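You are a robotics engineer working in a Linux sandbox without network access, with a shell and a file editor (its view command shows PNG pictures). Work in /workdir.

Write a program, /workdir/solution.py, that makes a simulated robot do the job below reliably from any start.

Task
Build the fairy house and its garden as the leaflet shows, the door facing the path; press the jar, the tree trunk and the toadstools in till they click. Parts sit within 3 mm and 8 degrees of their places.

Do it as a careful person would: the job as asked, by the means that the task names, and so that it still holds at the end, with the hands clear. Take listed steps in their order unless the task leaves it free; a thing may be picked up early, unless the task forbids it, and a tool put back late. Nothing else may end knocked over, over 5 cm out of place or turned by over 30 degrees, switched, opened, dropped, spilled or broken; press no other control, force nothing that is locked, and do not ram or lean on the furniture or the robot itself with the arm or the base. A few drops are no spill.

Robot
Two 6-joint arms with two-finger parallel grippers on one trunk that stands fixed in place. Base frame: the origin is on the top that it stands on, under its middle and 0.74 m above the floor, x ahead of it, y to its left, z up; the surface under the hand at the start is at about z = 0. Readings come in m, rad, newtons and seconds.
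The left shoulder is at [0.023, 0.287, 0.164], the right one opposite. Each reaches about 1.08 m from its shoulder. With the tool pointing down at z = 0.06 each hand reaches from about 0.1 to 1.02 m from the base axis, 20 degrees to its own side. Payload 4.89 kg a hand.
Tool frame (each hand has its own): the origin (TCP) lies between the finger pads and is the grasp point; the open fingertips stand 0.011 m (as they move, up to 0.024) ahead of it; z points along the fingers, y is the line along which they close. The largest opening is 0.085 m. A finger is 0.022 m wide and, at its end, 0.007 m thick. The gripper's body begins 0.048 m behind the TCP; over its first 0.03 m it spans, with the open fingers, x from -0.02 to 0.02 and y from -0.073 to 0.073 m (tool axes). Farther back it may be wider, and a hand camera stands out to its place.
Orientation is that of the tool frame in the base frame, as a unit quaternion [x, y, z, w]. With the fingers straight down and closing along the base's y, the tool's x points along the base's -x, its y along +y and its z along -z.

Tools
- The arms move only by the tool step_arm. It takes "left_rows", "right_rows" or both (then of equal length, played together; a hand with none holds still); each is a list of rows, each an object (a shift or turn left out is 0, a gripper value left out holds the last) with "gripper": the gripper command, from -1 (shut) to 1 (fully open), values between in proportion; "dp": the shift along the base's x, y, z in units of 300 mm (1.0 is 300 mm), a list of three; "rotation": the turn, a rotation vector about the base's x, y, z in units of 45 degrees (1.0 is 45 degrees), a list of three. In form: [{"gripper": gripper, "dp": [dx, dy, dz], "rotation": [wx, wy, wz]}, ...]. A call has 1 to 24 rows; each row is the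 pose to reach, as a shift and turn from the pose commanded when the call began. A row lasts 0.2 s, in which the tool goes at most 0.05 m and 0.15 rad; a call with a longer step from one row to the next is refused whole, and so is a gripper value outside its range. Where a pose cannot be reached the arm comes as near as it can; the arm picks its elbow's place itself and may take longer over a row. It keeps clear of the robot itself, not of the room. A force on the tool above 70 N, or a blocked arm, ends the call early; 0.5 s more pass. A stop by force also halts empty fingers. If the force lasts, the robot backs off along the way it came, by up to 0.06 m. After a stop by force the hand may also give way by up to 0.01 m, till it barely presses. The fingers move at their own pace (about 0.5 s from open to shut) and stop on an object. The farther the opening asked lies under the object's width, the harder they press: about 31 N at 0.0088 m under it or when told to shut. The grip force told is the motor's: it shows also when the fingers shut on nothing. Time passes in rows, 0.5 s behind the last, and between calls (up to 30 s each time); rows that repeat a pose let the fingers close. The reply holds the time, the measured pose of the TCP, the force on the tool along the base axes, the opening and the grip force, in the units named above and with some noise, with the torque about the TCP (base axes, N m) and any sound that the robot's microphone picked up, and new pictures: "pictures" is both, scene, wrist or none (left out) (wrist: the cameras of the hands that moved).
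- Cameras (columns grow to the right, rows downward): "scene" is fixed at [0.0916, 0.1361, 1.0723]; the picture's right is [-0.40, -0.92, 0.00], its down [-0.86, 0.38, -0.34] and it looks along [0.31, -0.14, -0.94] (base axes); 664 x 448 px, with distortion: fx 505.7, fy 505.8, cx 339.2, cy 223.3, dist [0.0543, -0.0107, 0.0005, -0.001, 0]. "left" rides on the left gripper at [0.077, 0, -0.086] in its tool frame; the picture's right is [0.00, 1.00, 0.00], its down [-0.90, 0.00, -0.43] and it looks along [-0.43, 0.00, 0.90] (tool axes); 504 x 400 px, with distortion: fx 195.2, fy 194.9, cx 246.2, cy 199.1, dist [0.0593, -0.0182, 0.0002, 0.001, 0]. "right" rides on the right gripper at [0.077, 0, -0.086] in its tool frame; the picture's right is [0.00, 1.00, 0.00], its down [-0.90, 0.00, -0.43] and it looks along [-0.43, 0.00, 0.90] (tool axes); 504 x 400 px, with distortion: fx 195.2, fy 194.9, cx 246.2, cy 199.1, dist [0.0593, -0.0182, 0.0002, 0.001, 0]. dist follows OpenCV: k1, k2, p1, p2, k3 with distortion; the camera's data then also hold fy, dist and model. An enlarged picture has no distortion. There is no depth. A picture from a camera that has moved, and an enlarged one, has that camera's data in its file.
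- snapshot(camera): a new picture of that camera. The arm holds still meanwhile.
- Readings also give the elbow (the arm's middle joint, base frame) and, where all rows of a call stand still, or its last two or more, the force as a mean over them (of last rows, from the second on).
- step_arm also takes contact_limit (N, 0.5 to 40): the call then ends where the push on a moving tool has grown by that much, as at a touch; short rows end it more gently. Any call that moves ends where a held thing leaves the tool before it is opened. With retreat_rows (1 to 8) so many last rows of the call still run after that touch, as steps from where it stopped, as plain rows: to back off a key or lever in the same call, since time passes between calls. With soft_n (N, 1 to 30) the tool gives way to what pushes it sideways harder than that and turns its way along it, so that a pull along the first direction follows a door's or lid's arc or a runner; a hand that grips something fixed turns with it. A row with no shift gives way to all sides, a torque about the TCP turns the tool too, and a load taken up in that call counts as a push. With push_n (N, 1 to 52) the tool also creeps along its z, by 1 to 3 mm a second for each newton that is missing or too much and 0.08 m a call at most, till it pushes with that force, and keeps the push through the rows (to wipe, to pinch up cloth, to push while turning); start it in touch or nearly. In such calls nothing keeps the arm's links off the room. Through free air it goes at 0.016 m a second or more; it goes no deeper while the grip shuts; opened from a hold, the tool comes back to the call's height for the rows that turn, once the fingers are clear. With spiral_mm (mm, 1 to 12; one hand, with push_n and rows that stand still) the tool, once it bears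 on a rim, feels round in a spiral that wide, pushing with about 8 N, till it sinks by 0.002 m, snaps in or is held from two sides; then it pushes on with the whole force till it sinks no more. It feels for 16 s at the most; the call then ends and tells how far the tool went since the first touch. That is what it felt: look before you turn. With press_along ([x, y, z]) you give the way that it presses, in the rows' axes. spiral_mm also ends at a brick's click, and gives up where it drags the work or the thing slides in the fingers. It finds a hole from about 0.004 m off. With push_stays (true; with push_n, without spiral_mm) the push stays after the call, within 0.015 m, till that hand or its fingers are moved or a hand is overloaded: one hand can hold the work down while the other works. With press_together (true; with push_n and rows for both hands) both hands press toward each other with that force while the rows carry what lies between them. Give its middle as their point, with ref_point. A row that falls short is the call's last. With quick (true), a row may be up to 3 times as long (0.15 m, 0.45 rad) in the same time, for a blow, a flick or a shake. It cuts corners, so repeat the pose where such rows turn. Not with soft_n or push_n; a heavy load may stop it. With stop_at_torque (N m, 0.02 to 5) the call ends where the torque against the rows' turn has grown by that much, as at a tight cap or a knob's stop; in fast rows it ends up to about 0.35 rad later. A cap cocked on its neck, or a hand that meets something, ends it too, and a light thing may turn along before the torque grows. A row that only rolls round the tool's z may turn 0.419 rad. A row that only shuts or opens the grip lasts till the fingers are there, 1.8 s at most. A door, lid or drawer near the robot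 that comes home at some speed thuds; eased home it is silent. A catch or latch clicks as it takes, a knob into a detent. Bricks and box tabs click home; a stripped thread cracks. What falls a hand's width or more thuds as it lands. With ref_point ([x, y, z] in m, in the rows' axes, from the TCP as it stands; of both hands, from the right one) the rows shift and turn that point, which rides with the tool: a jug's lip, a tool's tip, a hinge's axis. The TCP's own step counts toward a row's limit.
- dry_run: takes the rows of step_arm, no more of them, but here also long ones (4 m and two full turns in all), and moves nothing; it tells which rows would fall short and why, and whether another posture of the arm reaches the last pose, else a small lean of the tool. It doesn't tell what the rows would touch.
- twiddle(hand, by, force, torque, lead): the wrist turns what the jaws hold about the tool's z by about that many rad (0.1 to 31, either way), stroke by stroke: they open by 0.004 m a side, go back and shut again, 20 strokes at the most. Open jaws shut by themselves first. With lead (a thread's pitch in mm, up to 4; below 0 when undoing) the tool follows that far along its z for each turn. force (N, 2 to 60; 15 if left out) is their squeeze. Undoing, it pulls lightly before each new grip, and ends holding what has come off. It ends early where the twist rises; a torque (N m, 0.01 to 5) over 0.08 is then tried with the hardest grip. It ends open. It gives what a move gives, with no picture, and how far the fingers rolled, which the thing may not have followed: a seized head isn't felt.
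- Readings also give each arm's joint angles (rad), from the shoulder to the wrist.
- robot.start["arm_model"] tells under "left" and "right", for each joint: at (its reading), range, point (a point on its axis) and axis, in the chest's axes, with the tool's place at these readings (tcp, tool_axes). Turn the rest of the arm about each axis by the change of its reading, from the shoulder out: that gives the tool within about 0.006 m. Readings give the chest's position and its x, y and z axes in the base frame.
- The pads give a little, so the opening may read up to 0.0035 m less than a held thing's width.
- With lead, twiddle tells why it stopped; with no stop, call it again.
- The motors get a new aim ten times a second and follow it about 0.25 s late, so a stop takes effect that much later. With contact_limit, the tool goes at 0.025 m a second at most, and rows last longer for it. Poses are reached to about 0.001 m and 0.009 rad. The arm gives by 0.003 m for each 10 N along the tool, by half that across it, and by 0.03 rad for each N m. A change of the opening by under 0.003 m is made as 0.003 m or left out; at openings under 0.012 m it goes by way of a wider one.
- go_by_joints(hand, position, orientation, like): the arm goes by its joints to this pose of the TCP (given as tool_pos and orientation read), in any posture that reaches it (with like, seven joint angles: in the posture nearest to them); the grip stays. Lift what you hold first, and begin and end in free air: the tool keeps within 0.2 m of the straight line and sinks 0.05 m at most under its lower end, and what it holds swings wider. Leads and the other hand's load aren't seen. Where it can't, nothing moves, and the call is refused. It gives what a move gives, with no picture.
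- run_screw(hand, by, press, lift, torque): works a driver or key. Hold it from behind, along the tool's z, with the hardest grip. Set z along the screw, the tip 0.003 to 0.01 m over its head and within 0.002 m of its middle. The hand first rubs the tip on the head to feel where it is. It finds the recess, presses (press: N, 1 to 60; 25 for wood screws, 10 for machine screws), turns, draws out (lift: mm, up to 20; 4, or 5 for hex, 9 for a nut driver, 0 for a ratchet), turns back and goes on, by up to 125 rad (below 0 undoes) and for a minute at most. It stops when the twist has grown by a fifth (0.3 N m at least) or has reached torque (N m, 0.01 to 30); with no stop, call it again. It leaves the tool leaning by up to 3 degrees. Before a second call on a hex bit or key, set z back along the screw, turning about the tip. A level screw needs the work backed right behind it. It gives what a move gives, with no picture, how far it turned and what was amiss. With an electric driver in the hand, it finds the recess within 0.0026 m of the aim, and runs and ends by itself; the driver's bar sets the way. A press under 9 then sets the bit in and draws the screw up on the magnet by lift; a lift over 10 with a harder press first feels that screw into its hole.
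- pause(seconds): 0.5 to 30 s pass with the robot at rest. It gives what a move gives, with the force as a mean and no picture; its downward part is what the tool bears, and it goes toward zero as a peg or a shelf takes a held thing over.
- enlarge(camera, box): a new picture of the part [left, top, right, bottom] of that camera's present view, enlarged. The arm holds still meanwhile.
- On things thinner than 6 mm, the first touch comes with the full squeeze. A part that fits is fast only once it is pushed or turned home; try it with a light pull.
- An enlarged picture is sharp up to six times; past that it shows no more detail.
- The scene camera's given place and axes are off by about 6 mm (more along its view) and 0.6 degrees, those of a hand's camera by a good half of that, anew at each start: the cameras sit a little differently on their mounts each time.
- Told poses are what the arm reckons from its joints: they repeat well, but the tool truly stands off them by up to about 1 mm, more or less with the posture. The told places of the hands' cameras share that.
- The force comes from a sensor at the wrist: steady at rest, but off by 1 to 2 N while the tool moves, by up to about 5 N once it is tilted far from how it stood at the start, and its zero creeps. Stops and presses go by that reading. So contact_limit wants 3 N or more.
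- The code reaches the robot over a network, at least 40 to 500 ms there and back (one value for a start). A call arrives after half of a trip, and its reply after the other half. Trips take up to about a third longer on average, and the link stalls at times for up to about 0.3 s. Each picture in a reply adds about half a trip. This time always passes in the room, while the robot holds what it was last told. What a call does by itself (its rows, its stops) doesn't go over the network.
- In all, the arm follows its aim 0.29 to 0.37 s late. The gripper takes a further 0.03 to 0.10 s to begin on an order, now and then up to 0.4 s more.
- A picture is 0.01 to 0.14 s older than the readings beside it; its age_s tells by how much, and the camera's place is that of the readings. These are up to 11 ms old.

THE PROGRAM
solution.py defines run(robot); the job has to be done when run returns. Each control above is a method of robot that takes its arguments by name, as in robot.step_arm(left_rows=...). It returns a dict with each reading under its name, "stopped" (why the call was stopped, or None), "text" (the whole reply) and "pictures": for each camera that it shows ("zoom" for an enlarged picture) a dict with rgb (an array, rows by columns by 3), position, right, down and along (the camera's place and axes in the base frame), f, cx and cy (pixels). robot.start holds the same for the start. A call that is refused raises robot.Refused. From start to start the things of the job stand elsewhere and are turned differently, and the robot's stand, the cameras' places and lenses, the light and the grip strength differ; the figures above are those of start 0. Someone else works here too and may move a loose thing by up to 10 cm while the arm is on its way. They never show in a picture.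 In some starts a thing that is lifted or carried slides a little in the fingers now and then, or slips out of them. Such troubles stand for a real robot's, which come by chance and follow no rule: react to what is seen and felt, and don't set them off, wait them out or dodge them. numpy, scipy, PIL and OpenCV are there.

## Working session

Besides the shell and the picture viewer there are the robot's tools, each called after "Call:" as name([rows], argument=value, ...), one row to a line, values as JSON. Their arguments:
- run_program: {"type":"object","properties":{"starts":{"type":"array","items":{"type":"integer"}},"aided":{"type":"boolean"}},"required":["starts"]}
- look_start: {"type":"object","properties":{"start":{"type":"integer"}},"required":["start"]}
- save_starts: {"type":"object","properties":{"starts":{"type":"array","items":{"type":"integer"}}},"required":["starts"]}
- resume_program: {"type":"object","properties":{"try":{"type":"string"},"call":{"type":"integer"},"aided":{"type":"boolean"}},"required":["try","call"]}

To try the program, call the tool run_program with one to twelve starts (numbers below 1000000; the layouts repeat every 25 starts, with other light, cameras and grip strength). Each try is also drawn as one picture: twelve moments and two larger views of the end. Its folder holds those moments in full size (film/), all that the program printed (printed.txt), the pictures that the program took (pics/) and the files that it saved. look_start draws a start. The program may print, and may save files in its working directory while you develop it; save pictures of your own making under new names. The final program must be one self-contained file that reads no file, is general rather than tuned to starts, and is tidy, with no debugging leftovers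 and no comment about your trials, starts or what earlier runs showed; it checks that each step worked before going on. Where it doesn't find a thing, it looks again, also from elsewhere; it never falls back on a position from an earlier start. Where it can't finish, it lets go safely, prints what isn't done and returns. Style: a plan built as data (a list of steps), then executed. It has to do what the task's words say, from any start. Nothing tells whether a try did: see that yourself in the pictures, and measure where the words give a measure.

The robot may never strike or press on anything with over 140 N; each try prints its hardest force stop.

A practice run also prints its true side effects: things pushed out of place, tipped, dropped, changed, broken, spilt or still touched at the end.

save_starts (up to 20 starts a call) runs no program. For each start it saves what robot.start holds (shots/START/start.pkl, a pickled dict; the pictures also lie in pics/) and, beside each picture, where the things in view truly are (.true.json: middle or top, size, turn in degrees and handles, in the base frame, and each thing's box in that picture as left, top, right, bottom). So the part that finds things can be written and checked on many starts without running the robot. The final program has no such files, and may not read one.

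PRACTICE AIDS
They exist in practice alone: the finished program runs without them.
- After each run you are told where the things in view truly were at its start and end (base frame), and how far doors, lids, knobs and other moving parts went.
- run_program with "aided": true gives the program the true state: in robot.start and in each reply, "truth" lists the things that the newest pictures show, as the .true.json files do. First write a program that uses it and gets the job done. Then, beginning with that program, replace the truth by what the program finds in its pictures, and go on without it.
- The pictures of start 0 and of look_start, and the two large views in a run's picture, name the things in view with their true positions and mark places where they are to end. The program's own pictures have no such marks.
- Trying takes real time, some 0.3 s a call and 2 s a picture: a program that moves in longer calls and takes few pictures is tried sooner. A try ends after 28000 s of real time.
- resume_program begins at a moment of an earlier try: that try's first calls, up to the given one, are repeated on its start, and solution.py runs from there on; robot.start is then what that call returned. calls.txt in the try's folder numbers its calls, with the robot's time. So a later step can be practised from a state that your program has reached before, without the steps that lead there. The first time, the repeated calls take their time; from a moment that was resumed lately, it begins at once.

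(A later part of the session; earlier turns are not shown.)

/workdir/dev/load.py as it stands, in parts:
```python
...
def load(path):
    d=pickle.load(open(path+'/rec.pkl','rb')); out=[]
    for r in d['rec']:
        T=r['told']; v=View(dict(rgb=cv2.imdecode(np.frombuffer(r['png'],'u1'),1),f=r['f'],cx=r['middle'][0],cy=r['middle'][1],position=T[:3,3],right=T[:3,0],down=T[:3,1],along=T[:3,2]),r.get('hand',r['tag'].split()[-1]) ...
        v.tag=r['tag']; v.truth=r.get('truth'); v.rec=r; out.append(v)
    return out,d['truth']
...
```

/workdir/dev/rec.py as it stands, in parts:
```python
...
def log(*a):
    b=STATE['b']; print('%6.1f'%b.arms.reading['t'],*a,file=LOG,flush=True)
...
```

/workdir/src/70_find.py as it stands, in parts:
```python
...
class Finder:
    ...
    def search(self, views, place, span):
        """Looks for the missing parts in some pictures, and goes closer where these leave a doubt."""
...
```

```bash
cd /workdir; cat > dev/s49.py <<'E'
import pickle,sys,glob
for p in sorted(glob.glob('/workdir/runs/'+sys.argv[1]+'*')):
    R=pickle.load(open(p+'/rec.pkl','rb'))['rec']; last={}; out=[]
    for i,r in enumerate(R):
        for t in r['truth'] or []:
            if t['name'] in('cottage jar','garden slab'):
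                k=(t['yaw'],) 
                if t['name']=='cottage jar' and abs(t['centre'][2]-.061)>.004: continue
                if last.get(t['name'])!=k: out.append('%d[%s] %s %s'%(i+1,r['tag'][:22],t['name'][-4:],t['yaw'])); last[t['name']]=k
    print(p[-11:],'; '.join(out))
E
python3 dev/s49.py 026; python3 dev/s49.py 024
```

```text
026_start29 1[find_slab ] slab -95.0; 35[examine jar]  jar -95.0
026_start30 1[find_slab ] slab -92.0; 1[find_slab ]  jar -51.0; 33[examine jar]  jar -91.0
026_start33 1[find_slab ] slab -90.0; 41[examine jar]  jar -90.0
026_start34 1[find_slab ] slab -85.0; 46[examine jar]  jar -86.0
026_start36 1[find_slab ] slab 179.0; 35[examine jar]  jar 179.0; 60[check_slab ]  jar -175.0
026_start37 1[find_slab ] slab -87.0
026_start39 1[find_slab ] slab -91.0; 1[find_slab ]  jar -54.0; 31[examine jar]  jar -91.0
026_start40 1[find_slab ] slab -90.0
026_start45 1[find_slab ] slab -90.0; 1[find_slab ]  jar -55.0; 31[examine jar]  jar -89.0
026_start50 1[find_slab ] slab -91.0; 35[examine jar]  jar -92.0
026_start63 1[find_slab ] slab 89.0; 36[examine jar]  jar 88.0
026_start71 1[find_slab ] slab -88.0; 1[find_slab ]  jar -54.0; 32[examine jar]  jar -85.0
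024_start26 1[find_slab ] slab -5.0; 1[find_slab ]  jar -59.0; 31[examine jar]  jar -4.0
024_start28 1[find_slab ] slab -90.0; 36[examine jar]  jar -84.0; 42[examine jar]  jar -92.0
024_start31 1[find_slab ] slab -91.0; 53[examine jar]  jar -92.0
024_start32 1[find_slab ] slab 95.0; 47[examine jar]  jar 95.0
024_start35 1[find_slab ] slab -90.0; 50[examine jar]  jar -85.0; 56[examine jar]  jar -87.0
024_start41 1[find_slab ] slab -92.0; 32[examine jar]  jar -56.0; 41[examine jar] slab -93.0; 41[examine jar]  jar -92.0
024_start42 1[find_slab ] slab -79.0; 1[find_slab ]  jar -55.0; 45[examine jar]  jar -79.0
024_start43 1[find_slab ] slab -89.0; 45[examine jar]  jar -85.0
024_start47 1[find_slab ] slab -89.0; 48[examine jar]  jar -88.0
024_start48 1[find_slab ] slab 180.0; 41[examine jar]  jar -177.0
024_start49 1[find_slab ] slab -90.0; 29[examine jar]  jar 47.0; 34[examine jar]  jar -89.0
024_start77 1[find_slab ] slab -90.0; 42[examine jar]  jar -98.0; 48[examine jar]  jar -95.0
```

```bash
cd /workdir; grep -v hunch runs/026_start36/log.txt | grep -v mapped | cut -c1-200 | sed -n 60,95p; for r in 026_start71 024_start35 024_start43 024_start48 024_start77; do echo $r; grep -v hunch runs/$r/log.txt | grep -v mapped | awk '/PLAN jar.*SEAT/{f=1} f{print} /BUILT jar/{f=0}' | grep -E 'examine|in_hand|ADJUST|BUILT|PLAN' | cut -c1-180; grep -v hunch runs/$r/log.txt | grep 'examine jar' | cut -c1-150| head -5;  done; cat src/65_label.py
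```

```text
 396.3   lower short 13.7
 399.4   press 9 12.7: 71.2 71.2/-1,-2,6 71.1/-2,0,9 71.1/-0,-0,1 drift [0.0, -0.5]
 416.8    #199 {'push_n': 9.0, 'spiral_mm': 4} [446.1, 64.7, 67.5] [5.6, -1.9, 8.7] 0.0255  ['the right tool went since the first touch: [-0.0049, 0.0022, -0.0035]']
 419.5 in_hand yellow toadstool pic 53 sup 0.81 foot moved [0.7, 3.1, 5.0] rot 6 belief | err [-0.7, -2.2, -1.7]  seen | err [-0.4, -1.4, 3.1] true tilt 7 yaw -88.0
 421.1 track slab pic 54 sup 0.82 moved [0.0, 0.0, 0.0] | err [-0.0, -0.1, -0.0] true tilt 0 yaw 179.0
 424.6    #206 {'contact_limit': 4.5} [450.0, 64.5, 65.6] [0.0, -0.3, -1.1] 0.0255  in row 6 (right hand): touch; the commanded pose now lies on the row's line, as far along as []
 424.6   lower short 13.2
 429.7   press 9 12.2: 65.6 64.6/-0,-0,3 62.4/-1,-0,4 61.5/-1,-1,7 60.6/-2,-1,10 60.6/-0,0,1 drift [-0.2, 0.0]
 447.2    #212 {'push_n': 9.0, 'spiral_mm': 4} [451.9, 67.4, 55.9] [0.1, 2.6, 4.7] 0.0249  ['the right tool went since the first touch: [0.0019, 0.0031, -0.0047]']
 454.3   press 40 5.5: 55.9 55.9/-1,-1,13 55.9/-3,0,18 55.1/-1,-1,22 53.0/-2,0,23 50.9/-1,2,23 48.0/-2,1,23 48.0/-1,2,6 drift [0.0, 0.4]
 463.1 examine yellow toadstool pic 56 0.84 [451.1, 65.8, 39.3] tilt 14 dir -90 yaw -42 True | err [0.1, 3.8, 1.3] true tilt 5 yaw -80.0
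 463.1 PLAN yellow toadstool #226 left cost 0.4 w 26 open 40/40 lean 7/8 to [450.4, 60.8, 32.1] tilt 0 dir 90 yaw -31 SEAT
 474.4 track yellow toadstool pic 57 sup 0.55 moved [0.5, 0.6, -0.0] | err [0.6, 4.3, 1.3] true tilt 5 yaw -80.0
 479.3   lower short -0.0
 480.5   holding 25.5 27 N
 484.1 in_hand yellow toadstool pic 58 sup 0.69 foot moved [2.1, -9.5, 2.8] rot 19 belief | err [-1.1, 4.2, 0.5]  seen | err [-0.4, 1.3, 2.2] true tilt 19 yaw -67.0
 486.0 track slab pic 59 sup 0.80 moved [0.0, 0.0, 0.0] | err [-0.0, -0.1, -0.0] true tilt 0 yaw 179.0
 493.1    #242 {'contact_limit': 4.5} [451.4, 57.2, 79.2] [-0.4, -0.8, 0.5] 0.0255  in row 11 (left hand): touch; the commanded pose now lies on the row's line, as far along as []
 493.1   lower short 16.3
 494.3    #243 {} [450.9, 56.7, 80.3] [-0.6, -0.1, 2.3] 0.04  ['heard: pop']
 496.2   ! transfer the yellow toadstool has slid too far for its seat
 511.9 check_slab sup 0.91 [392.7, 39.2, 16.0] tilt 0 dir 131 yaw 179 | err [0.7, -0.8, -0.0] true tilt 0 yaw 179.0
 527.5 examine yellow toadstool pic 67 0.80 [455.6, 52.0, 32.7] tilt 70 dir -83 yaw 8 True | err [0.6, -1.0, 0.7] true tilt 72 yaw -57.0
 527.5 PLAN yellow toadstool #263 left cost 1.1 w 26 open 40/40 lean 28/24 to [360.0, 99.2, 31.9] tilt 73 dir -90 yaw 0 
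 534.5 track yellow toadstool pic 68 sup 0.75 moved [-0.1, -0.1, 0.0] | err [0.5, -1.1, 0.7] true tilt 72 yaw -57.0
 542.2   lower short -0.3
 543.6   holding 25.2 18 N
 554.3    #276 {'contact_limit': 4.5} [359.9, 97.7, 51.3] [0.3, -0.6, 0.8] 0.0252  in row 9 (left hand): touch; the commanded pose now lies on the row's line, as far along as  []
 554.3   lower short 2.1
 564.7 examine yellow toadstool pic 70 0.79 [359.6, 100.5, 32.3] tilt 71 dir -93 yaw -8 True | err [0.6, -1.5, 0.3] true tilt 72 yaw -51.0
 564.7 PLAN yellow toadstool #283 left cost 2.5 w 26 open 40/40 lean 11/60 to [451.0, 60.2, 32.1] tilt 0 dir 131 yaw -31 SEAT
 578.8 track yellow toadstool pic 71 sup 0.81 moved [-0.3, 0.9, 0.0] | err [0.3, -0.6, 0.3] true tilt 72 yaw -51.0
 583.8   lower short -0.3
 585.0   holding 25.2 27 N
 592.0 in_hand yellow toadstool pic 72 sup 0.70 foot moved [1.0, 1.7, 2.9] rot 1 belief | err [0.4, 0.4, 1.4]  seen | err [1.2, 1.8, 4.3] true tilt 1 yaw -90.0
 592.0 track slab pic 73 sup 0.76 moved [0.0, 0.0, 0.0] | err [0.7, -0.8, -0.0] true tilt 0 yaw 179.0
026_start71
 181.9 PLAN jar #73 left cost 0.1 w 58 open 72/72 lean 0/0 to [430.3, 57.9, 61.0] tilt 0 dir -101 yaw -88 SEAT
 205.6 in_hand jar pic 30 sup 0.52 foot moved [-0.1, 0.1, -0.4] rot 0 belief | err [-0.2, -0.2, 2.5]  seen | err [-0.4, -0.1, 2.1] true tilt 0 yaw -85.0
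 232.1 examine jar pic 33 0.56 [430.7, 59.2, 61.8] tilt 0 dir -141 yaw -84 True | err [0.7, 0.2, 0.8] true tilt 0 yaw -85.0
 232.1 BUILT jar [0.4, 1.3, 0.8] 4.0 cpu 76
 181.9 examine jar pic 28 0.48 [440.7, 264.9, 57.8] tilt 0 dir 72 yaw -55 True | err [-0.3, -1.1, 0.8] true tilt 0 yaw -54.0
 232.1 examine jar pic 33 0.56 [430.7, 59.2, 61.8] tilt 0 dir -141 yaw -84 True | err [0.7, 0.2, 0.8] true tilt 0 yaw -85.0
024_start35
 278.2 PLAN jar #142 left cost 0.3 w 58 open 72/72 lean 0/0 to [374.7, -49.2, 61.0] tilt 0 dir 9 yaw -90 SEAT
 301.1 in_hand jar pic 48 sup 0.68 foot moved [0.1, 0.3, 2.7] rot 0 belief | err [0.4, 0.7, -0.5]  seen | err [0.5, 1.1, 2.2] true tilt 0 yaw -84.0
 319.7 examine jar pic 51 0.63 [375.2, -48.9, 60.9] tilt 0 dir -29 yaw -84 True | err [0.2, 1.1, -0.1] true tilt 0 yaw -85.0
 329.5 ADJUST jar #175 left cost 0.0 w 58 open 72/72 lean 0/0 to [374.7, -49.3, 61.0] tilt 0 dir 28 yaw -90 
 364.0 examine jar pic 59 0.63 [374.6, -48.9, 61.7] tilt 0 dir -5 yaw -87 True | err [-0.4, 1.1, 0.7] true tilt 0 yaw -87.0
 364.0 BUILT jar [-0.1, 0.4, 0.7] 2.4 cpu 93
 195.7 examine jar pic 36 0.57 [401.4, 95.1, 38.8] tilt 91 dir -179 yaw -89 False | err [1.4, 0.1, 0.8] true tilt 90 yaw -90.0
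 249.0 examine jar pic 43 0.64 [178.8, 11.6, 38.9] tilt 0 dir 7 yaw -3 False | err [-0.2, 0.6, -0.1] true tilt 0 yaw -14.0
 278.2 examine jar pic 46 0.60 [193.9, 42.4, 38.4] tilt 0 dir -79 yaw -17 True | err [-0.1, 0.4, -0.6] true tilt 0 yaw -12.0
 319.7 examine jar pic 51 0.63 [375.2, -48.9, 60.9] tilt 0 dir -29 yaw -84 True | err [0.2, 1.1, -0.1] true tilt 0 yaw -85.0
 364.0 examine jar pic 59 0.63 [374.6, -48.9, 61.7] tilt 0 dir -5 yaw -87 True | err [-0.4, 1.1, 0.7] true tilt 0 yaw -87.0
024_start43
 258.6 PLAN jar #116 right cost 0.7 w 58 open 72/72 lean 0/0 to [358.6, -45.3, 61.0] tilt 0 dir -68 yaw -89 SEAT
 288.5 in_hand jar pic 43 sup 0.67 foot moved [0.7, 0.6, -0.6] rot 0 belief | err [-0.5, 0.1, 1.4]  seen | err [0.1, 0.6, 0.9] true tilt 0 yaw -86.0
 315.7 examine jar pic 47 0.56 [358.4, -44.6, 60.5] tilt 0 dir -125 yaw -85 True | err [0.4, 1.4, -0.5] true tilt 0 yaw -85.0
 315.7 BUILT jar [-0.2, 0.7, -0.5] 4.1 cpu 106
 217.3 examine jar pic 38 0.54 [421.7, 164.7, 47.2] tilt 89 dir 69 yaw -21 False | err [0.7, 1.7, 0.2] true tilt 91 yaw 154.0
 258.6 examine jar pic 41 0.59 [182.1, -135.0, 39.2] tilt 0 dir -36 yaw 84 True | err [1.1, 2.0, 0.2] true tilt 0 yaw 84.0
 315.7 examine jar pic 47 0.56 [358.4, -44.6, 60.5] tilt 0 dir -125 yaw -85 True | err [0.4, 1.4, -0.5] true tilt 0 yaw -85.0
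024_start48
 238.1 PLAN jar #111 left cost 0.5 w 58 open 72/72 lean 0/0 to [396.2, -4.1, 61.0] tilt 0 dir -153 yaw 180 SEAT
 260.9 in_hand jar pic 39 sup 0.61 foot moved [1.5, 2.1, 1.9] rot 3 belief | err [-0.6, -0.7, -0.6]  seen | err [-0.2, -0.1, 1.2] true tilt 0 yaw -177.0
 285.9 examine jar pic 42 0.60 [396.3, -2.9, 61.7] tilt 0 dir 22 yaw -177 True | err [0.3, 1.1, 0.7] true tilt 0 yaw -177.0
 285.9 BUILT jar [0.1, 1.1, 0.7] 3.0 cpu 83
 169.4 examine jar pic 27 0.57 [548.4, 208.4, 29.3] tilt 90 dir -95 yaw 175 False | err [0.4, 0.4, 1.3] true tilt 90 yaw -5.0
 218.0 examine jar pic 31 0.20 None False 
 238.1 examine jar pic 37 0.69 [609.7, 273.1, 38.0] tilt 0 dir 8 yaw 12 True | err [-0.3, 0.1, -1.0] true tilt 0 yaw 12.0
 285.9 examine jar pic 42 0.60 [396.3, -2.9, 61.7] tilt 0 dir 22 yaw -177 True | err [0.3, 1.1, 0.7] true tilt 0 yaw -177.0
024_start77
 275.5 PLAN jar #124 left cost 0.1 w 58 open 72/72 lean 0/0 to [375.2, -0.1, 61.0] tilt 0 dir -65 yaw -90 SEAT
 296.7 in_hand jar pic 40 sup 0.67 foot moved [-0.4, 0.2, 0.6] rot 0 belief | err [0.7, -0.2, 0.6]  seen | err [0.6, 0.1, 1.2] true tilt 1 yaw -98.0
 317.6 examine jar pic 43 0.62 [374.6, 0.4, 62.4] tilt 0 dir -13 yaw -96 True | err [-0.4, 0.4, 1.4] true tilt 0 yaw -98.0
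 327.7 ADJUST jar #157 left cost 0.0 w 58 open 72/72 lean 0/0 to [374.9, 0.0, 61.0] tilt 0 dir -32 yaw -90 
 350.2 examine jar pic 49 0.58 [374.8, 0.5, 61.0] tilt 0 dir 30 yaw -95 True | err [-0.2, 0.5, 0.0] true tilt 0 yaw -95.0
 350.2 BUILT jar [-0.2, 0.5, 0.0] 4.9 cpu 94
 172.0 examine jar pic 28 0.52 [456.9, 116.4, 38.8] tilt 180 dir 24 yaw 2 False | err [-1.1, -0.6, -0.2] true tilt 180 yaw -76.0
 222.6 examine jar pic 31 0.60 [181.1, 105.3, 29.2] tilt 90 dir 150 yaw -123 False | err [1.1, 0.3, 1.2] true tilt 90 yaw -120.0
 275.5 examine jar pic 38 0.58 [180.9, 59.1, 39.4] tilt 0 dir 167 yaw -74 True | err [0.9, 0.1, 0.4] true tilt 0 yaw -81.0
 317.6 examine jar pic 43 0.62 [374.6, 0.4, 62.4] tilt 0 dir -13 yaw -96 True | err [-0.4, 0.4, 1.4] true tilt 0 yaw -98.0
 350.2 examine jar pic 49 0.58 [374.8, 0.5, 61.0] tilt 0 dir 30 yaw -95 True | err [-0.2, 0.5, 0.0] true tilt 0 yaw -95.0
# ---------------------------------------------------------------- which way the jar and the bird face

LABEL_RADIUS, LABEL_MIDDLE = 0.029, 0.04525
STONES = np.arange(18, 27, 0.5) * MM            # heights of the stonework, next to the mouth
DOOR = np.arange(22, 46, 1.0) * MM              # heights at which the door has its full width
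DOOR_WIDTH = 46                                 # degrees
UPENDED = shift(z=2 * LABEL_MIDDLE) @ turn("x", 180)


def unwrap(pose, view, heights):
    """The tints of a band of the label, a column a degree, and how squarely the view shows each of them."""
    normals = np.c_[circle(360), np.zeros(360)]
    points = LABEL_RADIUS * normals + heights[:, None, None] * UP
    facing = np.sum(unit(moved(inv(pose), view.eye) - points) * normals, axis=-1)
    pixels = view.project(moved(pose, points)).astype(np.float32)
    band = tints(cv2.remap(view.smooth, pixels, None, cv2.INTER_LINEAR)) - view.cast
    return band, np.maximum(facing - 0.15, 0) * view.shows(pixels)


def stonework(pose, views):
    """How much of the band where the stones should be is darker than the paper beside it."""
    total, weight = 0.0, 1e-6
    for view in views:
        band, facing = unwrap(pose, view, STONES)
        shade = np.percentile(band[..., 2], 75, axis=0) - band[..., 2]
        total += np.sum(facing * np.clip(shade / 0.08 - 1, 0, 1))
        weight += facing.sum()
    return total / weight


def door_turn(pose, views):
    """How far the jar must be turned about its axis to have the blue door on its -y side; None if no door shows."""
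    blue, weight = np.zeros(360), np.zeros(360)
    for view in views:
        band, facing = unwrap(pose, view, DOOR)
        blue += np.sum(facing * np.clip((band[..., 1] - band[..., 0]) / 0.35 - 0.2, 0, 1), axis=0)
        weight += facing.sum(axis=0)
    blue = np.where(weight > 0.3, blue / np.maximum(weight, 1e-6) - 0.5, 0)
    offsets = (np.arange(360) - np.arange(360)[:, None] + 180) % 360 - 180
    template = np.where(np.abs(offsets) <= DOOR_WIDTH / 2, 1, -1) * (np.abs(offsets) <= DOOR_WIDTH / 2 + 10)
    door = int(np.argmax(template @ blue))
    if template[door] @ blue < 0.36 * np.abs(template[door]).sum():
        return None
    share = np.abs(template[door]) * (blue + 0.5)
    return door + offsets[door] @ share / share.sum() + 90


def beak_turn(bird, pose, views):
    """How far the bird must be turned about its axis for its beak, head and tail to cover their colours."""
    turns, cover = np.arange(0, 360, 3), np.zeros(120)
    for view in views:
        chances = view.likeness(view.smooth)
        chances[..., COLOUR_INDEX["yellow"]] += chances[..., COLOUR_INDEX["clay"]]
        for number, degrees in enumerate(turns):
            turned = strokes(view, bird.pieces, pose @ turn("z", degrees), True)
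            layers, numbers, _ = paint(turned, view.project, view.size)
            for colour, weight in (("blue", 1), ("yellow", 3)):
                mask = np.isin(numbers, [k for k, stroke in enumerate(layers) if stroke.piece.colour == colour])
                cover[number] += weight * np.sum(chances[mask, COLOUR_INDEX[colour]] - 0.3)
    return turns[cover.argmax()]
```

```bash
cd /workdir; grep -H "pop" runs/02[0-6]*/log.txt | cut -c1-200; grep -h -o "heard: [a-z ,]*" runs/02*/log.txt | sort | uniq -c; cat > dev/s50.py <<'E'
import re,glob,sys
for p in sorted(glob.glob('/workdir/runs/02[346]*/log.txt')):
    L=[l for l in open(p) if 'hunch' not in l]; cur=None
    for l in L:
        m=re.search(r'PLAN (.*toadstool|tree trunk) #.*lean (\d+)/(\d+).*SEAT',l)
        if m: cur=[p.split('/')[-2][1:].replace('_start','/'),m[1][:4],'L'+m[3]]; hold=False; continue
        if cur is None: continue
        if 'in_hand' in l:
            e=re.findall(r'err \[([^\]]*)\]',l); cur.append('b(%s) s(%s)'%tuple(x.replace(' ','') for x in e) if len(e)==2 else 'ih'); hold=True
        elif 'lower short' in l and hold: cur.append('sh'+l.split()[-1])
        elif '  press' in l: w=l.split(); cur.append('p%s:%s%s'%(w[2],w[3][:-1],'*' if 'SNAP' in l else ''))
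        elif 'push_n' in l: cur.append('SPIRAL')
        elif 'examine' in l or '!' in l: print(' '.join(cur)); cur=None
E
python3 dev/s50.py > /tmp/s50.txt; wc -l /tmp/s50.txt; grep -c SPIRAL /tmp/s50.txt; grep SPIRAL /tmp/s50.txt; grep -v SPIRAL /tmp/s50.txt | head -50
```

```text
runs/024_start28/log.txt: 297.6    #136 {} [423.8, 100.6, 97.0] [-0.2, 0.0, 0.7] 0.0575  ['heard: pop']
runs/026_start36/log.txt: 494.3    #243 {} [450.9, 56.7, 80.3] [-0.6, -0.1, 2.3] 0.04  ['heard: pop']
      2 heard: pop
      1 heard: snap
      1 heard: thud
96 /tmp/s50.txt
8
24/31 fron L37 b(-0.9,-2.0,4.1) s(-0.3,-1.4,0.7) sh16.1 p9:15.1 SPIRAL p17:8.7 b(-1.1,-1.5,3.8) s(-1.2,-1.5,0.8) sh9.8 p9:8.8 p40:9.0*
24/35 yell L45 b(-0.1,-0.8,2.2) s(-0.4,1.3,2.1) sh13.7 p9:12.7 SPIRAL p40:9.3
24/42 yell L37 b(0.3,1.2,1.8) s(-0.9,-1.5,0.8) sh13.2 p9:12.2 SPIRAL p40:7.9*
24/43 fron L0 b(1.0,1.1,-0.8) s(-0.9,-0.3,3.8) sh15.6 p9:14.6 SPIRAL p17:7.4 p40:9.9*
24/49 back L38 b(-0.3,1.1,1.9) s(-0.0,-0.7,1.9) sh13.4 p9:12.4 SPIRAL p40:9.6
26/36 yell L37 b(-0.0,-0.1,2.0) s(0.5,-0.7,2.0) sh9.7 p9:8.7 SPIRAL p40:4.8
26/36 yell L0 b(-0.0,-3.7,0.6) s(0.3,-2.7,2.6) sh13.7 p9:12.7 SPIRAL b(-0.7,-2.2,-1.7) s(-0.4,-1.4,3.1) sh13.2 p9:12.2 SPIRAL p40:5.5
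26/45 fron L37 b(-0.4,0.2,3.0) s(0.3,-0.7,3.3) sh13.6 p9:12.6 SPIRAL p40:6.3*
23/27 tree L0 b(-0.1,0.2,0.9) s(0.2,0.2,0.6) sh8.2 p9:7.2 p40:8.3*
23/38 tree L0 b(-0.6,0.9,1.5) s(-0.7,-0.1,0.4) sh9.3 p9:8.3 p40:9.8*
23/46 tree L0 b(-0.3,0.2,-0.1) s(0.0,0.4,-0.0) sh7.9 p9:6.9 p40:8.0*
23/52 tree L0 b(-0.0,1.2,0.4) s(0.0,0.8,0.3) sh9.6 p9:8.6 p40:8.1*
24/26 yell L75 b(0.5,-0.0,-1.6) s(2.4,-1.9,-0.3) sh6.9 p40:5.9
24/26 fron L0 b(0.3,0.2,0.4) s(0.5,-0.9,2.1) sh11.1 p9:10.1 p40:7.8*
24/26 back L37 b(-1.0,-0.0,1.0) s(0.1,-1.1,-1.2) sh11.8 p9:10.8 p40:8.2*
24/26 tree L0 b(0.1,-0.8,-0.3) s(1.1,-0.4,-0.3) sh7.5 p9:6.5 p40:7.8*
24/28 yell L37 b(-0.2,0.9,0.9) s(-1.6,-1.0,0.3) sh8.6 p9:7.6 p40:9.1*
24/28 fron L45 b(0.0,0.1,1.5) s(-1.4,-0.8,0.7) sh9.2 p9:8.2 p40:9.0*
24/28 back L37 b(1.2,-0.1,1.6) s(-1.2,-0.4,1.1) sh11.9 p9:10.9 p40:8.0*
24/28 tree L0 b(-0.3,-0.6,-0.3) s(-0.7,0.2,1.7) sh9.5 p9:8.5 p40:7.7*
24/31 yell L37 b(0.7,0.1,0.6) s(-1.2,-0.1,1.1) sh11.8 p9:10.8 p40:7.8*
24/31 back L67 b(0.3,0.9,0.6) s(0.1,-1.1,1.2) sh9.5 p9:5.5 p40:4.9*
24/31 tree L0 b(0.8,-0.8,0.7) s(0.9,-0.3,0.5) sh8.2 p9:7.2 p40:8.6*
24/32 yell L38 b(-0.5,0.0,1.8) s(-0.3,-0.9,0.7) sh8.9 p9:7.9 p40:9.5*
24/32 fron L38 b(0.1,0.3,0.6) s(-0.6,2.4,1.2) sh11.1 p9:10.1 p40:7.5*
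24/32 back L38 b(-1.0,0.4,1.8) s(-0.8,0.2,1.0) sh12.4 p9:11.4 p40:9.1*
24/32 tree L0 b(0.1,-0.0,-0.5) s(0.6,0.4,-0.4) sh9.3 p9:8.3 p40:7.8*
24/35 fron L37 b(-0.9,0.0,1.4) s(-3.6,0.3,1.2) sh11.2 p9:10.2 p40:8.0*
24/35 back L60 b(-0.9,1.4,1.1) s(-0.4,0.2,0.7) sh11.8 p9:10.8 p40:7.9*
24/35 tree L0 b(0.2,-0.0,0.0) s(0.7,0.2,-0.1) sh11.1 p9:10.1 p40:7.4*
24/41 yell L38 b(-0.6,-0.2,0.5) s(-2.8,1.3,0.4) sh8.7 p9:7.7 p40:8.5*
24/41 fron L67 b(-1.3,0.0,-0.1) s(1.6,-1.5,0.0) sh8.2 p9:7.2 p40:7.9*
24/41 back L38 b(-0.3,1.2,1.0) s(-1.9,-0.4,0.2) sh11.5 p9:10.5 p40:8.3*
24/41 tree L0 b(0.5,0.2,-0.2) s(0.4,0.7,-0.4) sh8.2 p9:7.2 p40:7.8*
24/42 fron L0 b(-0.7,-0.3,0.9) s(-1.6,-1.5,3.9) sh9.9 p9:8.9 p40:7.5*
24/42 back L68 b(-0.2,-0.4,0.5) s(0.7,-1.8,1.0) sh9.6 p9:8.6 p40:8.0*
24/42 tree L0 b(0.8,0.6,0.4) s(0.9,0.9,-0.2) sh8.0 p9:7.0 p40:8.4*
24/43 yell L45 b(-0.1,0.5,2.0) s(-1.5,-0.5,0.4) sh13.6 p9:12.6 p40:9.4*
24/43 back L45 b(1.0,0.5,1.1) s(-1.3,-0.6,0.9) sh11.7 p9:10.7 p40:8.0*
24/43 tree L0 b(1.9,-0.6,-2.4) s(2.2,-0.3,-2.6) sh5.8 p9:4.8 p40:5.9*
24/47 yell L0 b(-0.8,0.4,0.3) s(-0.2,-0.8,2.9) sh8.4 p9:7.4 p40:7.4*
24/47 fron L37 b(-0.1,0.2,1.0) s(-1.9,0.3,0.9) sh10.6 p9:9.6 p40:8.8*
24/47 back L38 b(-0.8,0.2,2.2) s(0.1,-0.6,2.1) sh11.3 p9:10.3 p40:9.4*
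24/47 tree L0 b(0.2,-0.0,0.9) s(0.0,0.8,0.3) sh8.6 p9:7.6 p40:8.9*
24/48 yell L0 b(0.6,0.7,0.4) s(-0.9,-1.1,4.0) sh7.3 p9:6.3 p40:8.0*
24/48 fron L45 b(1.0,-0.6,1.5) s(-1.8,-1.5,1.1) sh11.9 p9:10.9 p40:7.8*
24/48 back L0 b(0.3,0.1,0.1) s(-1.5,-1.0,3.1) sh10.0 p9:9.0 p40:8.0*
24/48 tree L0 b(1.3,-0.8,-0.8) s(1.4,-0.6,-0.1) sh7.1 p9:6.1 p40:7.3*
24/49 yell L38 b(-0.6,0.7,1.2) s(-1.9,-1.1,0.6) sh8.9 p9:7.9 p40:9.5*
24/49 fron L53 b(0.1,-1.2,0.9) s(0.5,-1.4,0.3) sh12.1 p9:11.1 p40:7.9*
24/49 back L68 b(0.4,-1.1,0.1) s(0.8,-2.5,0.3) sh8.3 p9:7.3 p40:7.1*
24/49 tree L0 b(0.5,-0.4,0.3) s(0.9,-0.3,0.6) sh10.0 p9:9.0 p40:7.9*
24/77 yell L30 b(0.3,-0.3,1.9) s(-1.0,-0.4,1.1) sh11.3 p9:10.3 p40:9.1*
24/77 fron L0 b(0.7,0.1,0.7) s(-1.2,-1.0,3.6) sh11.2 p9:10.2 p40:7.4*
24/77 back L45 b(0.5,-0.0,1.2) s(-0.2,-0.3,0.5) sh8.6 p9:7.6 p40:9.3*
24/77 tree L0 b(0.3,0.3,0.3) s(0.7,0.3,0.4) sh9.5 p9:8.5 p40:7.6*
26/29 yell L45 b(0.1,-0.4,1.1) s(-1.5,-0.8,1.3) sh11.6 p9:10.6 p40:8.3
26/29 fron L0 b(0.8,1.0,-0.2) s(0.4,0.1,0.8) sh8.5 p9:7.5 p40:8.4*
```

```bash
cd /workdir; grep -v hunch runs/024_start28/log.txt | awk '/PLAN jar.*SEAT/{f=1} f{print} /BUILT jar/{f=0}' | cut -c1-190; cat src/75_grasp.py
```

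```text
 225.3 PLAN jar #97 left cost 0.3 w 58 open 72/72 lean 0/0 to [425.2, 100.0, 61.0] tilt 0 dir -59 yaw -90 SEAT
 234.8 track jar pic 33 sup 0.54 moved [-0.6, 0.4, 0.0] | err [-0.9, 1.0, 0.3] true tilt 0 yaw -6.0
 240.3   lower short 0.5
 242.3   holding 58.0 28 N
 250.5 in_hand jar pic 34 sup 0.73 foot moved [0.7, 1.0, 1.8] rot 0 belief | err [0.1, 0.8, -0.3]  seen | err [0.8, 1.9, 1.5] true tilt 0 yaw -84.0
 250.5 track slab pic 35 sup 0.84 moved [0.0, 0.0, 0.0] | err [0.2, 0.0, -0.0] true tilt 0 yaw -90.0
 257.1    #112 {'contact_limit': 4.5} [424.7, 101.0, 99.2] [-1.4, -0.2, 0.9] 0.058  in row 15 (left hand): touch; the commanded pose now lies on the row's line, as far along as []
 257.1   lower short 2.7
 262.9   press 40 4.7: 99.2 99.1/-2,1,6 99.0/-2,1,11 98.9/-2,1,18 97.7/-3,2,20 SNAP 97.7/0,0,2 drift [-0.1, 0.3]
 272.8 examine jar pic 37 0.64 [424.9, 101.4, 60.5] tilt 0 dir -177 yaw -82 True | err [-0.1, 1.4, -0.5] true tilt 0 yaw -84.0
 283.4 check_slab sup 0.92 [394.5, 101.1, 16.0] tilt 0 dir -16 yaw -90 | err [-0.5, 1.1, -0.0] true tilt 0 yaw -90.0
 283.4 ADJUST jar #130 left cost 0.0 w 58 open 72/72 lean 0/0 to [424.5, 101.1, 61.0] tilt 0 dir -16 yaw -90 
 290.1 track jar pic 41 sup 0.60 moved [-0.7, -0.6, 0.0] | err [-0.8, 0.8, -0.4] true tilt 0 yaw -84.0
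 295.6   lower short 0.4
 297.6    #136 {} [423.8, 100.6, 97.0] [-0.2, 0.0, 0.7] 0.0575  ['heard: pop']
 297.6   holding 57.5 29 N
 300.3    #138 {} [423.3, 100.6, 96.9] [0.1, -0.4, 0.8] 0.072  ['heard: snap']
 309.1 examine jar pic 43 0.56 [423.5, 101.7, 61.0] tilt 0 dir 19 yaw -92 True | err [-0.5, 1.7, -0.0] true tilt 0 yaw -92.0
 309.1 BUILT jar [-1.0, 0.7, -0.0] 2.2 cpu 88
# ---------------------------------------------------------------- choosing grasps

# The holds of a pad on a spot, with their costs: how far the spot lies off its middle, and behind its tip.
OFFSETS, DEPTHS = {0: 0, -4: 0.4, 4: 0.4, -7: 1.2, 7: 1.2}, {7: 0, 10: 0.1, 4.5: 0.6, 3: 1.5}
FULL = {(offset, depth): OFFSETS[offset] + DEPTHS[depth] for depth in DEPTHS for offset in OFFSETS}
CORNER = {(offset, 1.5): 0 for offset in (-8.5, -7, 7, 8.5)}

# A grip, in millimetres and degrees: the height on the part's axis that the pads close on, the part's width there,
# the turns of the closing line about that axis (None for any), the most pitch, how little it is liked, and the holds.
Grip = namedtuple("Grip", "height width turns pitch cost holds", defaults=(None, 140, 0, FULL))
ANY_TURN = range(0, 360, 15)
GRIPS = {
    "candle": [Grip(13, 35.8)],
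    "jar": [Grip(62, 58, pitch=60), Grip(46, 58, cost=0.2)],
    "yellow toadstool": [Grip(31, 26)],
    "red toadstool": [Grip(31, 26)],
    "trunk": [Grip(42, 14.3), Grip(28, 15.5, cost=0.5)],
    "crown": [Grip(19, 42.8)],
    "bird": [Grip(18.3, 16.3, (70, 80, 90, 100, 110, 250, 260, 270, 280, 290))],
    "roof": [Grip(43, 21, pitch=15)],
    "pot": [Grip(26, 16)],
    "fence": [Grip(32, 6.3, (0, 180), 30), Grip(27, 58, (90, 270), cost=1), Grip(33, 58, (90, 270), 90, 4, CORNER)],
    "arch": [Grip(62, 8.6, (0, 180), 30), Grip(38, 42.6, (90, 270), cost=1), Grip(42, 42.6, (90, 270), 90, 4, CORNER)],
}
BIRD_NECK, HEAD_AND_BEAK = 0.0256, 0.014
LYING = {"jar": 90, "yellow toadstool": 73, "red toadstool": 73, "trunk": 88, "pot": 86, "candle": 90, "bird": 84}
SLACK, MOST_LEAN, MOST_SLANT = 0.004, 92, 0.45
DROPS = {0: 0, 0.003: 1.5, 0.006: 4}                 # how far above its seat a part may be let go, and the cost

# Tool poses in the part's frame, their costs, and the width between the shut pads.
Family = namedtuple("Family", "tools costs width")
Move = namedtuple("Move", "cost hand grip family pick_opening end put_opening")


def closing_turns(pose, choice):
    """The turns about a part's axis, out of a choice or else any, at which the closing line lies about level."""
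    up = pose[2, :3]
    turns = (heading(up) if norm(up[:2]) > 0.01 else 0) + np.array(ANY_TURN) if choice is None else choice
    return [yaw for yaw in turns if abs(up @ turn("z", yaw)[:3, 1]) < (0.06 if choice is None else MOST_SLANT)]


def head_grasps(bird, pose):
    """The families of grasps that take a lying bird by its head and beak, with the pads' edges clear of its tail."""
    head = bird.points[bird.points[:, 2] > BIRD_NECK]
    for yaw in closing_turns(pose, None) if pose[2, 2] < 0.5 else ():
        across = head @ turn("z", yaw)[:3, 1]
        width, middle = min(np.ptp(across), HEAD_AND_BEAK), (across.min() + across.max()) / 2
        pitches, depths = np.array(list(product((82, 86, 90, 97, 104, 110), (7.5, 6.5, 5.5, 4.5)))).T
        tools = [shift(z=BIRD_NECK) @ tool_facing(yaw, pitch) @ shift(0.011, middle, depth * MM - fingertip(width))
                 for pitch, depth in zip(pitches, depths)]
        yield Family(np.array(tools), 8 - depths, width)


def grasps(thing, pose):
    """The families of grasps by which a part in a pose can be put into its seat."""
    for grip in GRIPS[thing.kind]:
        turns, width = closing_turns(pose, grip.turns), grip.width * MM
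        pitches = [pitch for pitch in np.arange(-135, 136, 7.5) if abs(pitch) <= grip.pitch]
        aims = np.array([shift(z=grip.height * MM) @ tool_facing(yaw, pitch) for yaw in turns for pitch in pitches])
        nudges = np.array([shift(offset * MM, 0, depth * MM - fingertip(width)) for offset, depth in grip.holds])
        if len(aims):
            costs = grip.cost + np.tile([*grip.holds.values()], len(aims))
            yield Family((aims[:, None] @ nudges).reshape(-1, 4, 4), costs, width)
    if thing.kind == "bird":
        yield from head_grasps(thing, pose)


def contacts(points, up):
    """Where closing pads meet some points, and how unsafe that hold is; all is given from between the fingertips."""
    x, y, z = points.T
    well_inside = (np.abs(x) < 0.0085) & (z < -0.0025) & (z > -0.033)
    under = [(np.abs(x - drop * up[0]) < 0.0125) & (z - drop * up[2] < 0.0015) for drop in np.arange(0, 0.03, 0.005)]
    if not well_inside.any() or z[under[0]].min() < -0.055:
        return 0, 0, np.inf
    low, high = y[well_inside].min(), y[well_inside].max()
    a, b = (points[well_inside & (np.abs(y - side) < 0.0004), ::2] for side in (low, high))
    askew = norm(np.maximum(np.maximum(a.min(axis=0) - b.max(axis=0), b.min(axis=0) - a.max(axis=0)), 0))
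    in_the_way = np.ptp(y[np.any(under, axis=0)]) - (high - low)
    on_tips = sum(norm(np.ptp(patch, axis=0)) < 0.002 for patch in (a, b))
    return low, high, (8 * askew / max(high - low, MM)) ** 2 + 5 * in_the_way / MM + 3 * on_tips


def pinches(thing, pose, most_unsafe):
    """The families of other grasps, with a level closing line, for getting a part out of a tight place."""
    points = moved(pose, np.vstack([piece.wire(thing.radius / 20) for piece in thing.pieces if piece.faces is None]))
    sites, centre = moved(pose, np.outer(np.linspace(0, 2, 7), thing.middle)), moved(pose, thing.middle)[0]
    found, floor = {}, points[:, 2].min() + 2 * UNDER_FINGERS
    asides = MM * np.array([0, -3, 3, -6, 6, -8, 8])
    for site, yaw, pitch, aside in product(sites, ANY_TURN, range(-68, 69, 17), asides):
        tips = shift(*site) @ tool_facing(heading(pose[:3, 2]) + yaw, pitch) @ shift(aside, 0, 0.007)
        tips = raised(tips, floor + 0.011 * abs(tips[2, 0]))
        low, high, cost = contacts(moved(inv(tips), points), tips[2, :3])
        if cost < most_unsafe and 0.005 < (width := round((high - low) / 0.002) * 0.002) < WIDEST - SLACK:
            cost += 1 + 60 * norm(np.cross(site - centre, tips[:3, 1])) + (aside / 0.006) ** 2
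            tool = inv(pose) @ tips @ shift(0, (low + high) / 2, -fingertip(width))
            found.setdefault(width, []).append((tool, cost))
    return [Family(*map(np.array, zip(*grips)), width) for width, grips in found.items()]


def lean_cost(ups, tools):
    """The cost of each tool pose (rows) for each way that may be up in the part's frame (columns)."""
    lean, sideways = np.degrees(np.arccos(np.clip(-tools[:, :3, 2] @ ups.T, -1, 1))), np.abs(tools[:, :3, 1] @ ups.T)
    return np.where((lean < MOST_LEAN) & (sideways < MOST_SLANT), 0.5 * (lean / 30) ** 2 + 10 * sideways, np.inf)


def tightness(room):
    return np.interp(room, (0, *FINGER_ROOM), (1e3, 2, 0.8, 0.3, 0))


class Planner:
    """Chooses a hand and a grasp."""

    def __init__(self, arms):
        self.arms, self.room = arms, arms.room

    def best_move(self, thing, start, ends, families):
        """The best way of taking a part from one pose to any of some others; None if there is none."""
        best, ends = None, np.array(ends).reshape(-1, 4, 4)
        ups, which = np.unique(ends[:, 2, :3].round(4), axis=0, return_inverse=True)
        for family in families if len(ends) else ():
            costs = family.costs + self.room.whims(len(family.costs))
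            costs = costs[:, None] + lean_cost(start[None, 2, :3], family.tools) + lean_cost(ups, family.tools)
            least = costs.min(axis=1)
            costs[costs > least[:, None] + 2] = np.inf
            order = np.argsort(least)[:np.isfinite(least).sum()]
            batches = np.array_split(order, len(order) * max(len(ends) // len(ups), 8) // 1500 + 1)
            for batch, hand in product(batches, PARKED):
                if len(batch) == 0 or best and least[batch[0]] + 0.3 > best.cost:
                    break
                pairs = costs[batch][:, which.ravel()]
                move = self.best_of(thing, hand, start, ends, family, family.tools[batch], pairs)
                best = move if move and (best is None or move.cost < best.cost) else best
        return best

    def best_of(self, thing, hand, start, ends, family, grips, costs):
        opening = family.width + SLACK
        pick_room = self.room.finger_room(hand, start @ grips, opening, thing)
        rows, columns = np.nonzero(np.isfinite(costs) & (pick_room > 0)[:, None])
        if len(rows) == 0:
            return None
        puts = ends[columns] @ grips[rows]
        put_room = self.room.finger_room(hand, puts, opening, thing)
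        first, last = joints_for(hand, start @ grips[rows]), joints_for(hand, puts)
        effort = np.nan_to_num(0.15 * norm(last - first, axis=1) + 0.02 * (first[:, 5] ** 2 + last[:, 5] ** 2))
        effort += 0.2 * (hand != self.arms.active)
        total = costs[rows, columns] + tightness(pick_room[rows]) + tightness(put_room) + effort
        best = total.argmin()
        if put_room[best] == 0:
            return None
        pick_opening, put_opening = (min(opening + room, WIDEST) for room in (pick_room[rows[best]], put_room[best]))
        return Move(total[best], hand, grips[rows[best]], family, pick_opening, ends[columns[best]], put_opening)

    def rests(self, thing, attitudes, turns=range(0, 360, 30)):
        """Poses in which a part rests on a free spot in one of these attitudes."""
        centred = [shift(*-moved(attitude, thing.middle)[0]) @ attitude for attitude in attitudes]
        resting = [shift(z=-moved(attitude, thing.points)[:, 2].min()) @ attitude for attitude in centred]
        return [shift(*spot) @ turn("z", yaw) @ attitude
                for spot in self.room.free_spots(thing, 6) for yaw in turns for attitude in resting]

    def best_drop(self, thing, start, choices, families):
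        """The best move to a pose or to just above it.  `choices` holds lists of poses under their extra costs."""
        best = None
        for (cost, ends), (drop, drop_cost) in product(choices.items(), DROPS.items()):
            if best is None or cost + drop_cost + 1 < best.cost:
                move = self.best_move(thing, start, shift(z=drop) @ np.reshape(ends, (-1, 4, 4)), families)
                if move and (best is None or move.cost + cost + drop_cost < best.cost):
                    best = move._replace(cost=move.cost + cost + drop_cost)
        return best

    def finishing_move(self, thing, start, goals):
        """The best move to a goal; a lying bird may first go in facing any way."""
        choices = {0: goals}
        if thing.kind == "bird" and start[2, 2] < 0.9:
            choices[1.5] = [goals[0] @ turn("z", yaw) for yaw in ANY_TURN]
        return self.best_drop(thing, start, choices, list(grasps(thing, start)))

    def detour(self, thing, goals, stops, families):
        """The move to a stop from which a finishing move is possible.

        If the best stop is of no use, an upright part tries other spots, and a lying one other bearings.
        """
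        for _ in range(12):
            move = self.best_move(thing, thing.pose, stops, families)
            if move is None or self.finishing_move(thing, move.end, goals):
                return move
            varied = 3 if move.end[2, 2] > 0.99 else 2
            stops = [stop for stop in stops if norm(stop[:3, varied] - move.end[:3, varied]) > MM]
        return None

    def pinches(self, thing):
        """Other grasps; after some setbacks only the safe ones."""
        return pinches(thing, thing.pose, 16 if self.room.whim < 1 else 6)

    def aside(self, thing):
        """A move that puts a part on a free spot, lying as it does now."""
        stops = self.rests(thing, [thing.pose], range(0, 360, 60))
        return self.best_move(thing, thing.pose, stops, [*grasps(thing, thing.pose), *self.pinches(thing)])

    def plan(self, thing, goals):
        """The move to a goal or, failing that, to a pose from which there is a better way on; None if there is none."""
        if move := self.finishing_move(thing, thing.pose, goals):
            return move
        rolls = closing_turns(thing.pose, None) if thing.kind in LYING else ()
        lying = self.rests(thing, [turn("y", -LYING[thing.kind]) @ turn("z", -roll) for roll in rolls])
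        elsewhere = self.rests(thing, [thing.pose])
        return (self.detour(thing, goals, lying or elsewhere, list(grasps(thing, thing.pose)))
                or self.detour(thing, goals, elsewhere, self.pinches(thing)) or self.aside(thing))

    def shove(self, thing):
        """A hand, and its first and last pose, for pushing a part into the open with the shut fingertips."""
        points, relief = moved(thing.pose, thing.points), self.room.relief(thing)

        def crowding(azimuth):
            path = points + direction(azimuth, 90) * np.array([0.01, 0.02, 0.04, 0.07, 0.1])[:, None, None]
            in_the_way, nearby = (np.maximum(relief.at(path, margin) - path[..., 2], 0) for margin in (0, 0.02))
            cramped = max(0, CRAMPED - from_shoulders(path[2, 0]))
            return 10 * in_the_way[:3].mean() + nearby.mean() + 0.1 * cramped + MM * self.room.whims(1)[0]

        low, high = points[:, 2].min(), points[:, 2].max()
        for azimuth in sorted(ANY_TURN, key=crowding)[:10]:
            way, tools = direction(azimuth, 90), []
            for pitch, yaw, height in product((0, -20, 20, -45, 45), (90, -90, 0, 180), (low + 0.002, high - 0.006)):
                tips = shift(*thing.centre[:2], max(height, low + 0.002) + 0.011 * abs(np.sin(np.radians(pitch))))
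                tools.append(tips @ tool_facing(azimuth + yaw, pitch) @ shift(z=-fingertip(0)))
            run_up = np.linspace(np.min((points - thing.centre) @ way) - 0.016, 0.015, 8)
            for hand in PARKED:
                rooms = [self.room.finger_room(hand, shift(*way * along) @ tools, 0, thing) for along in run_up]
                rooms.append(self.room.finger_room(hand, shift(*way * run_up[0]) @ tools, 0))
                for tool in np.array(tools)[np.all(rooms, axis=0)][:1]:
                    return hand, shift(*way * run_up[0]) @ tool, shift(*way * run_up[-1]) @ tool
        raise Setback(f"the fingers cannot get at the {thing.name}")
```

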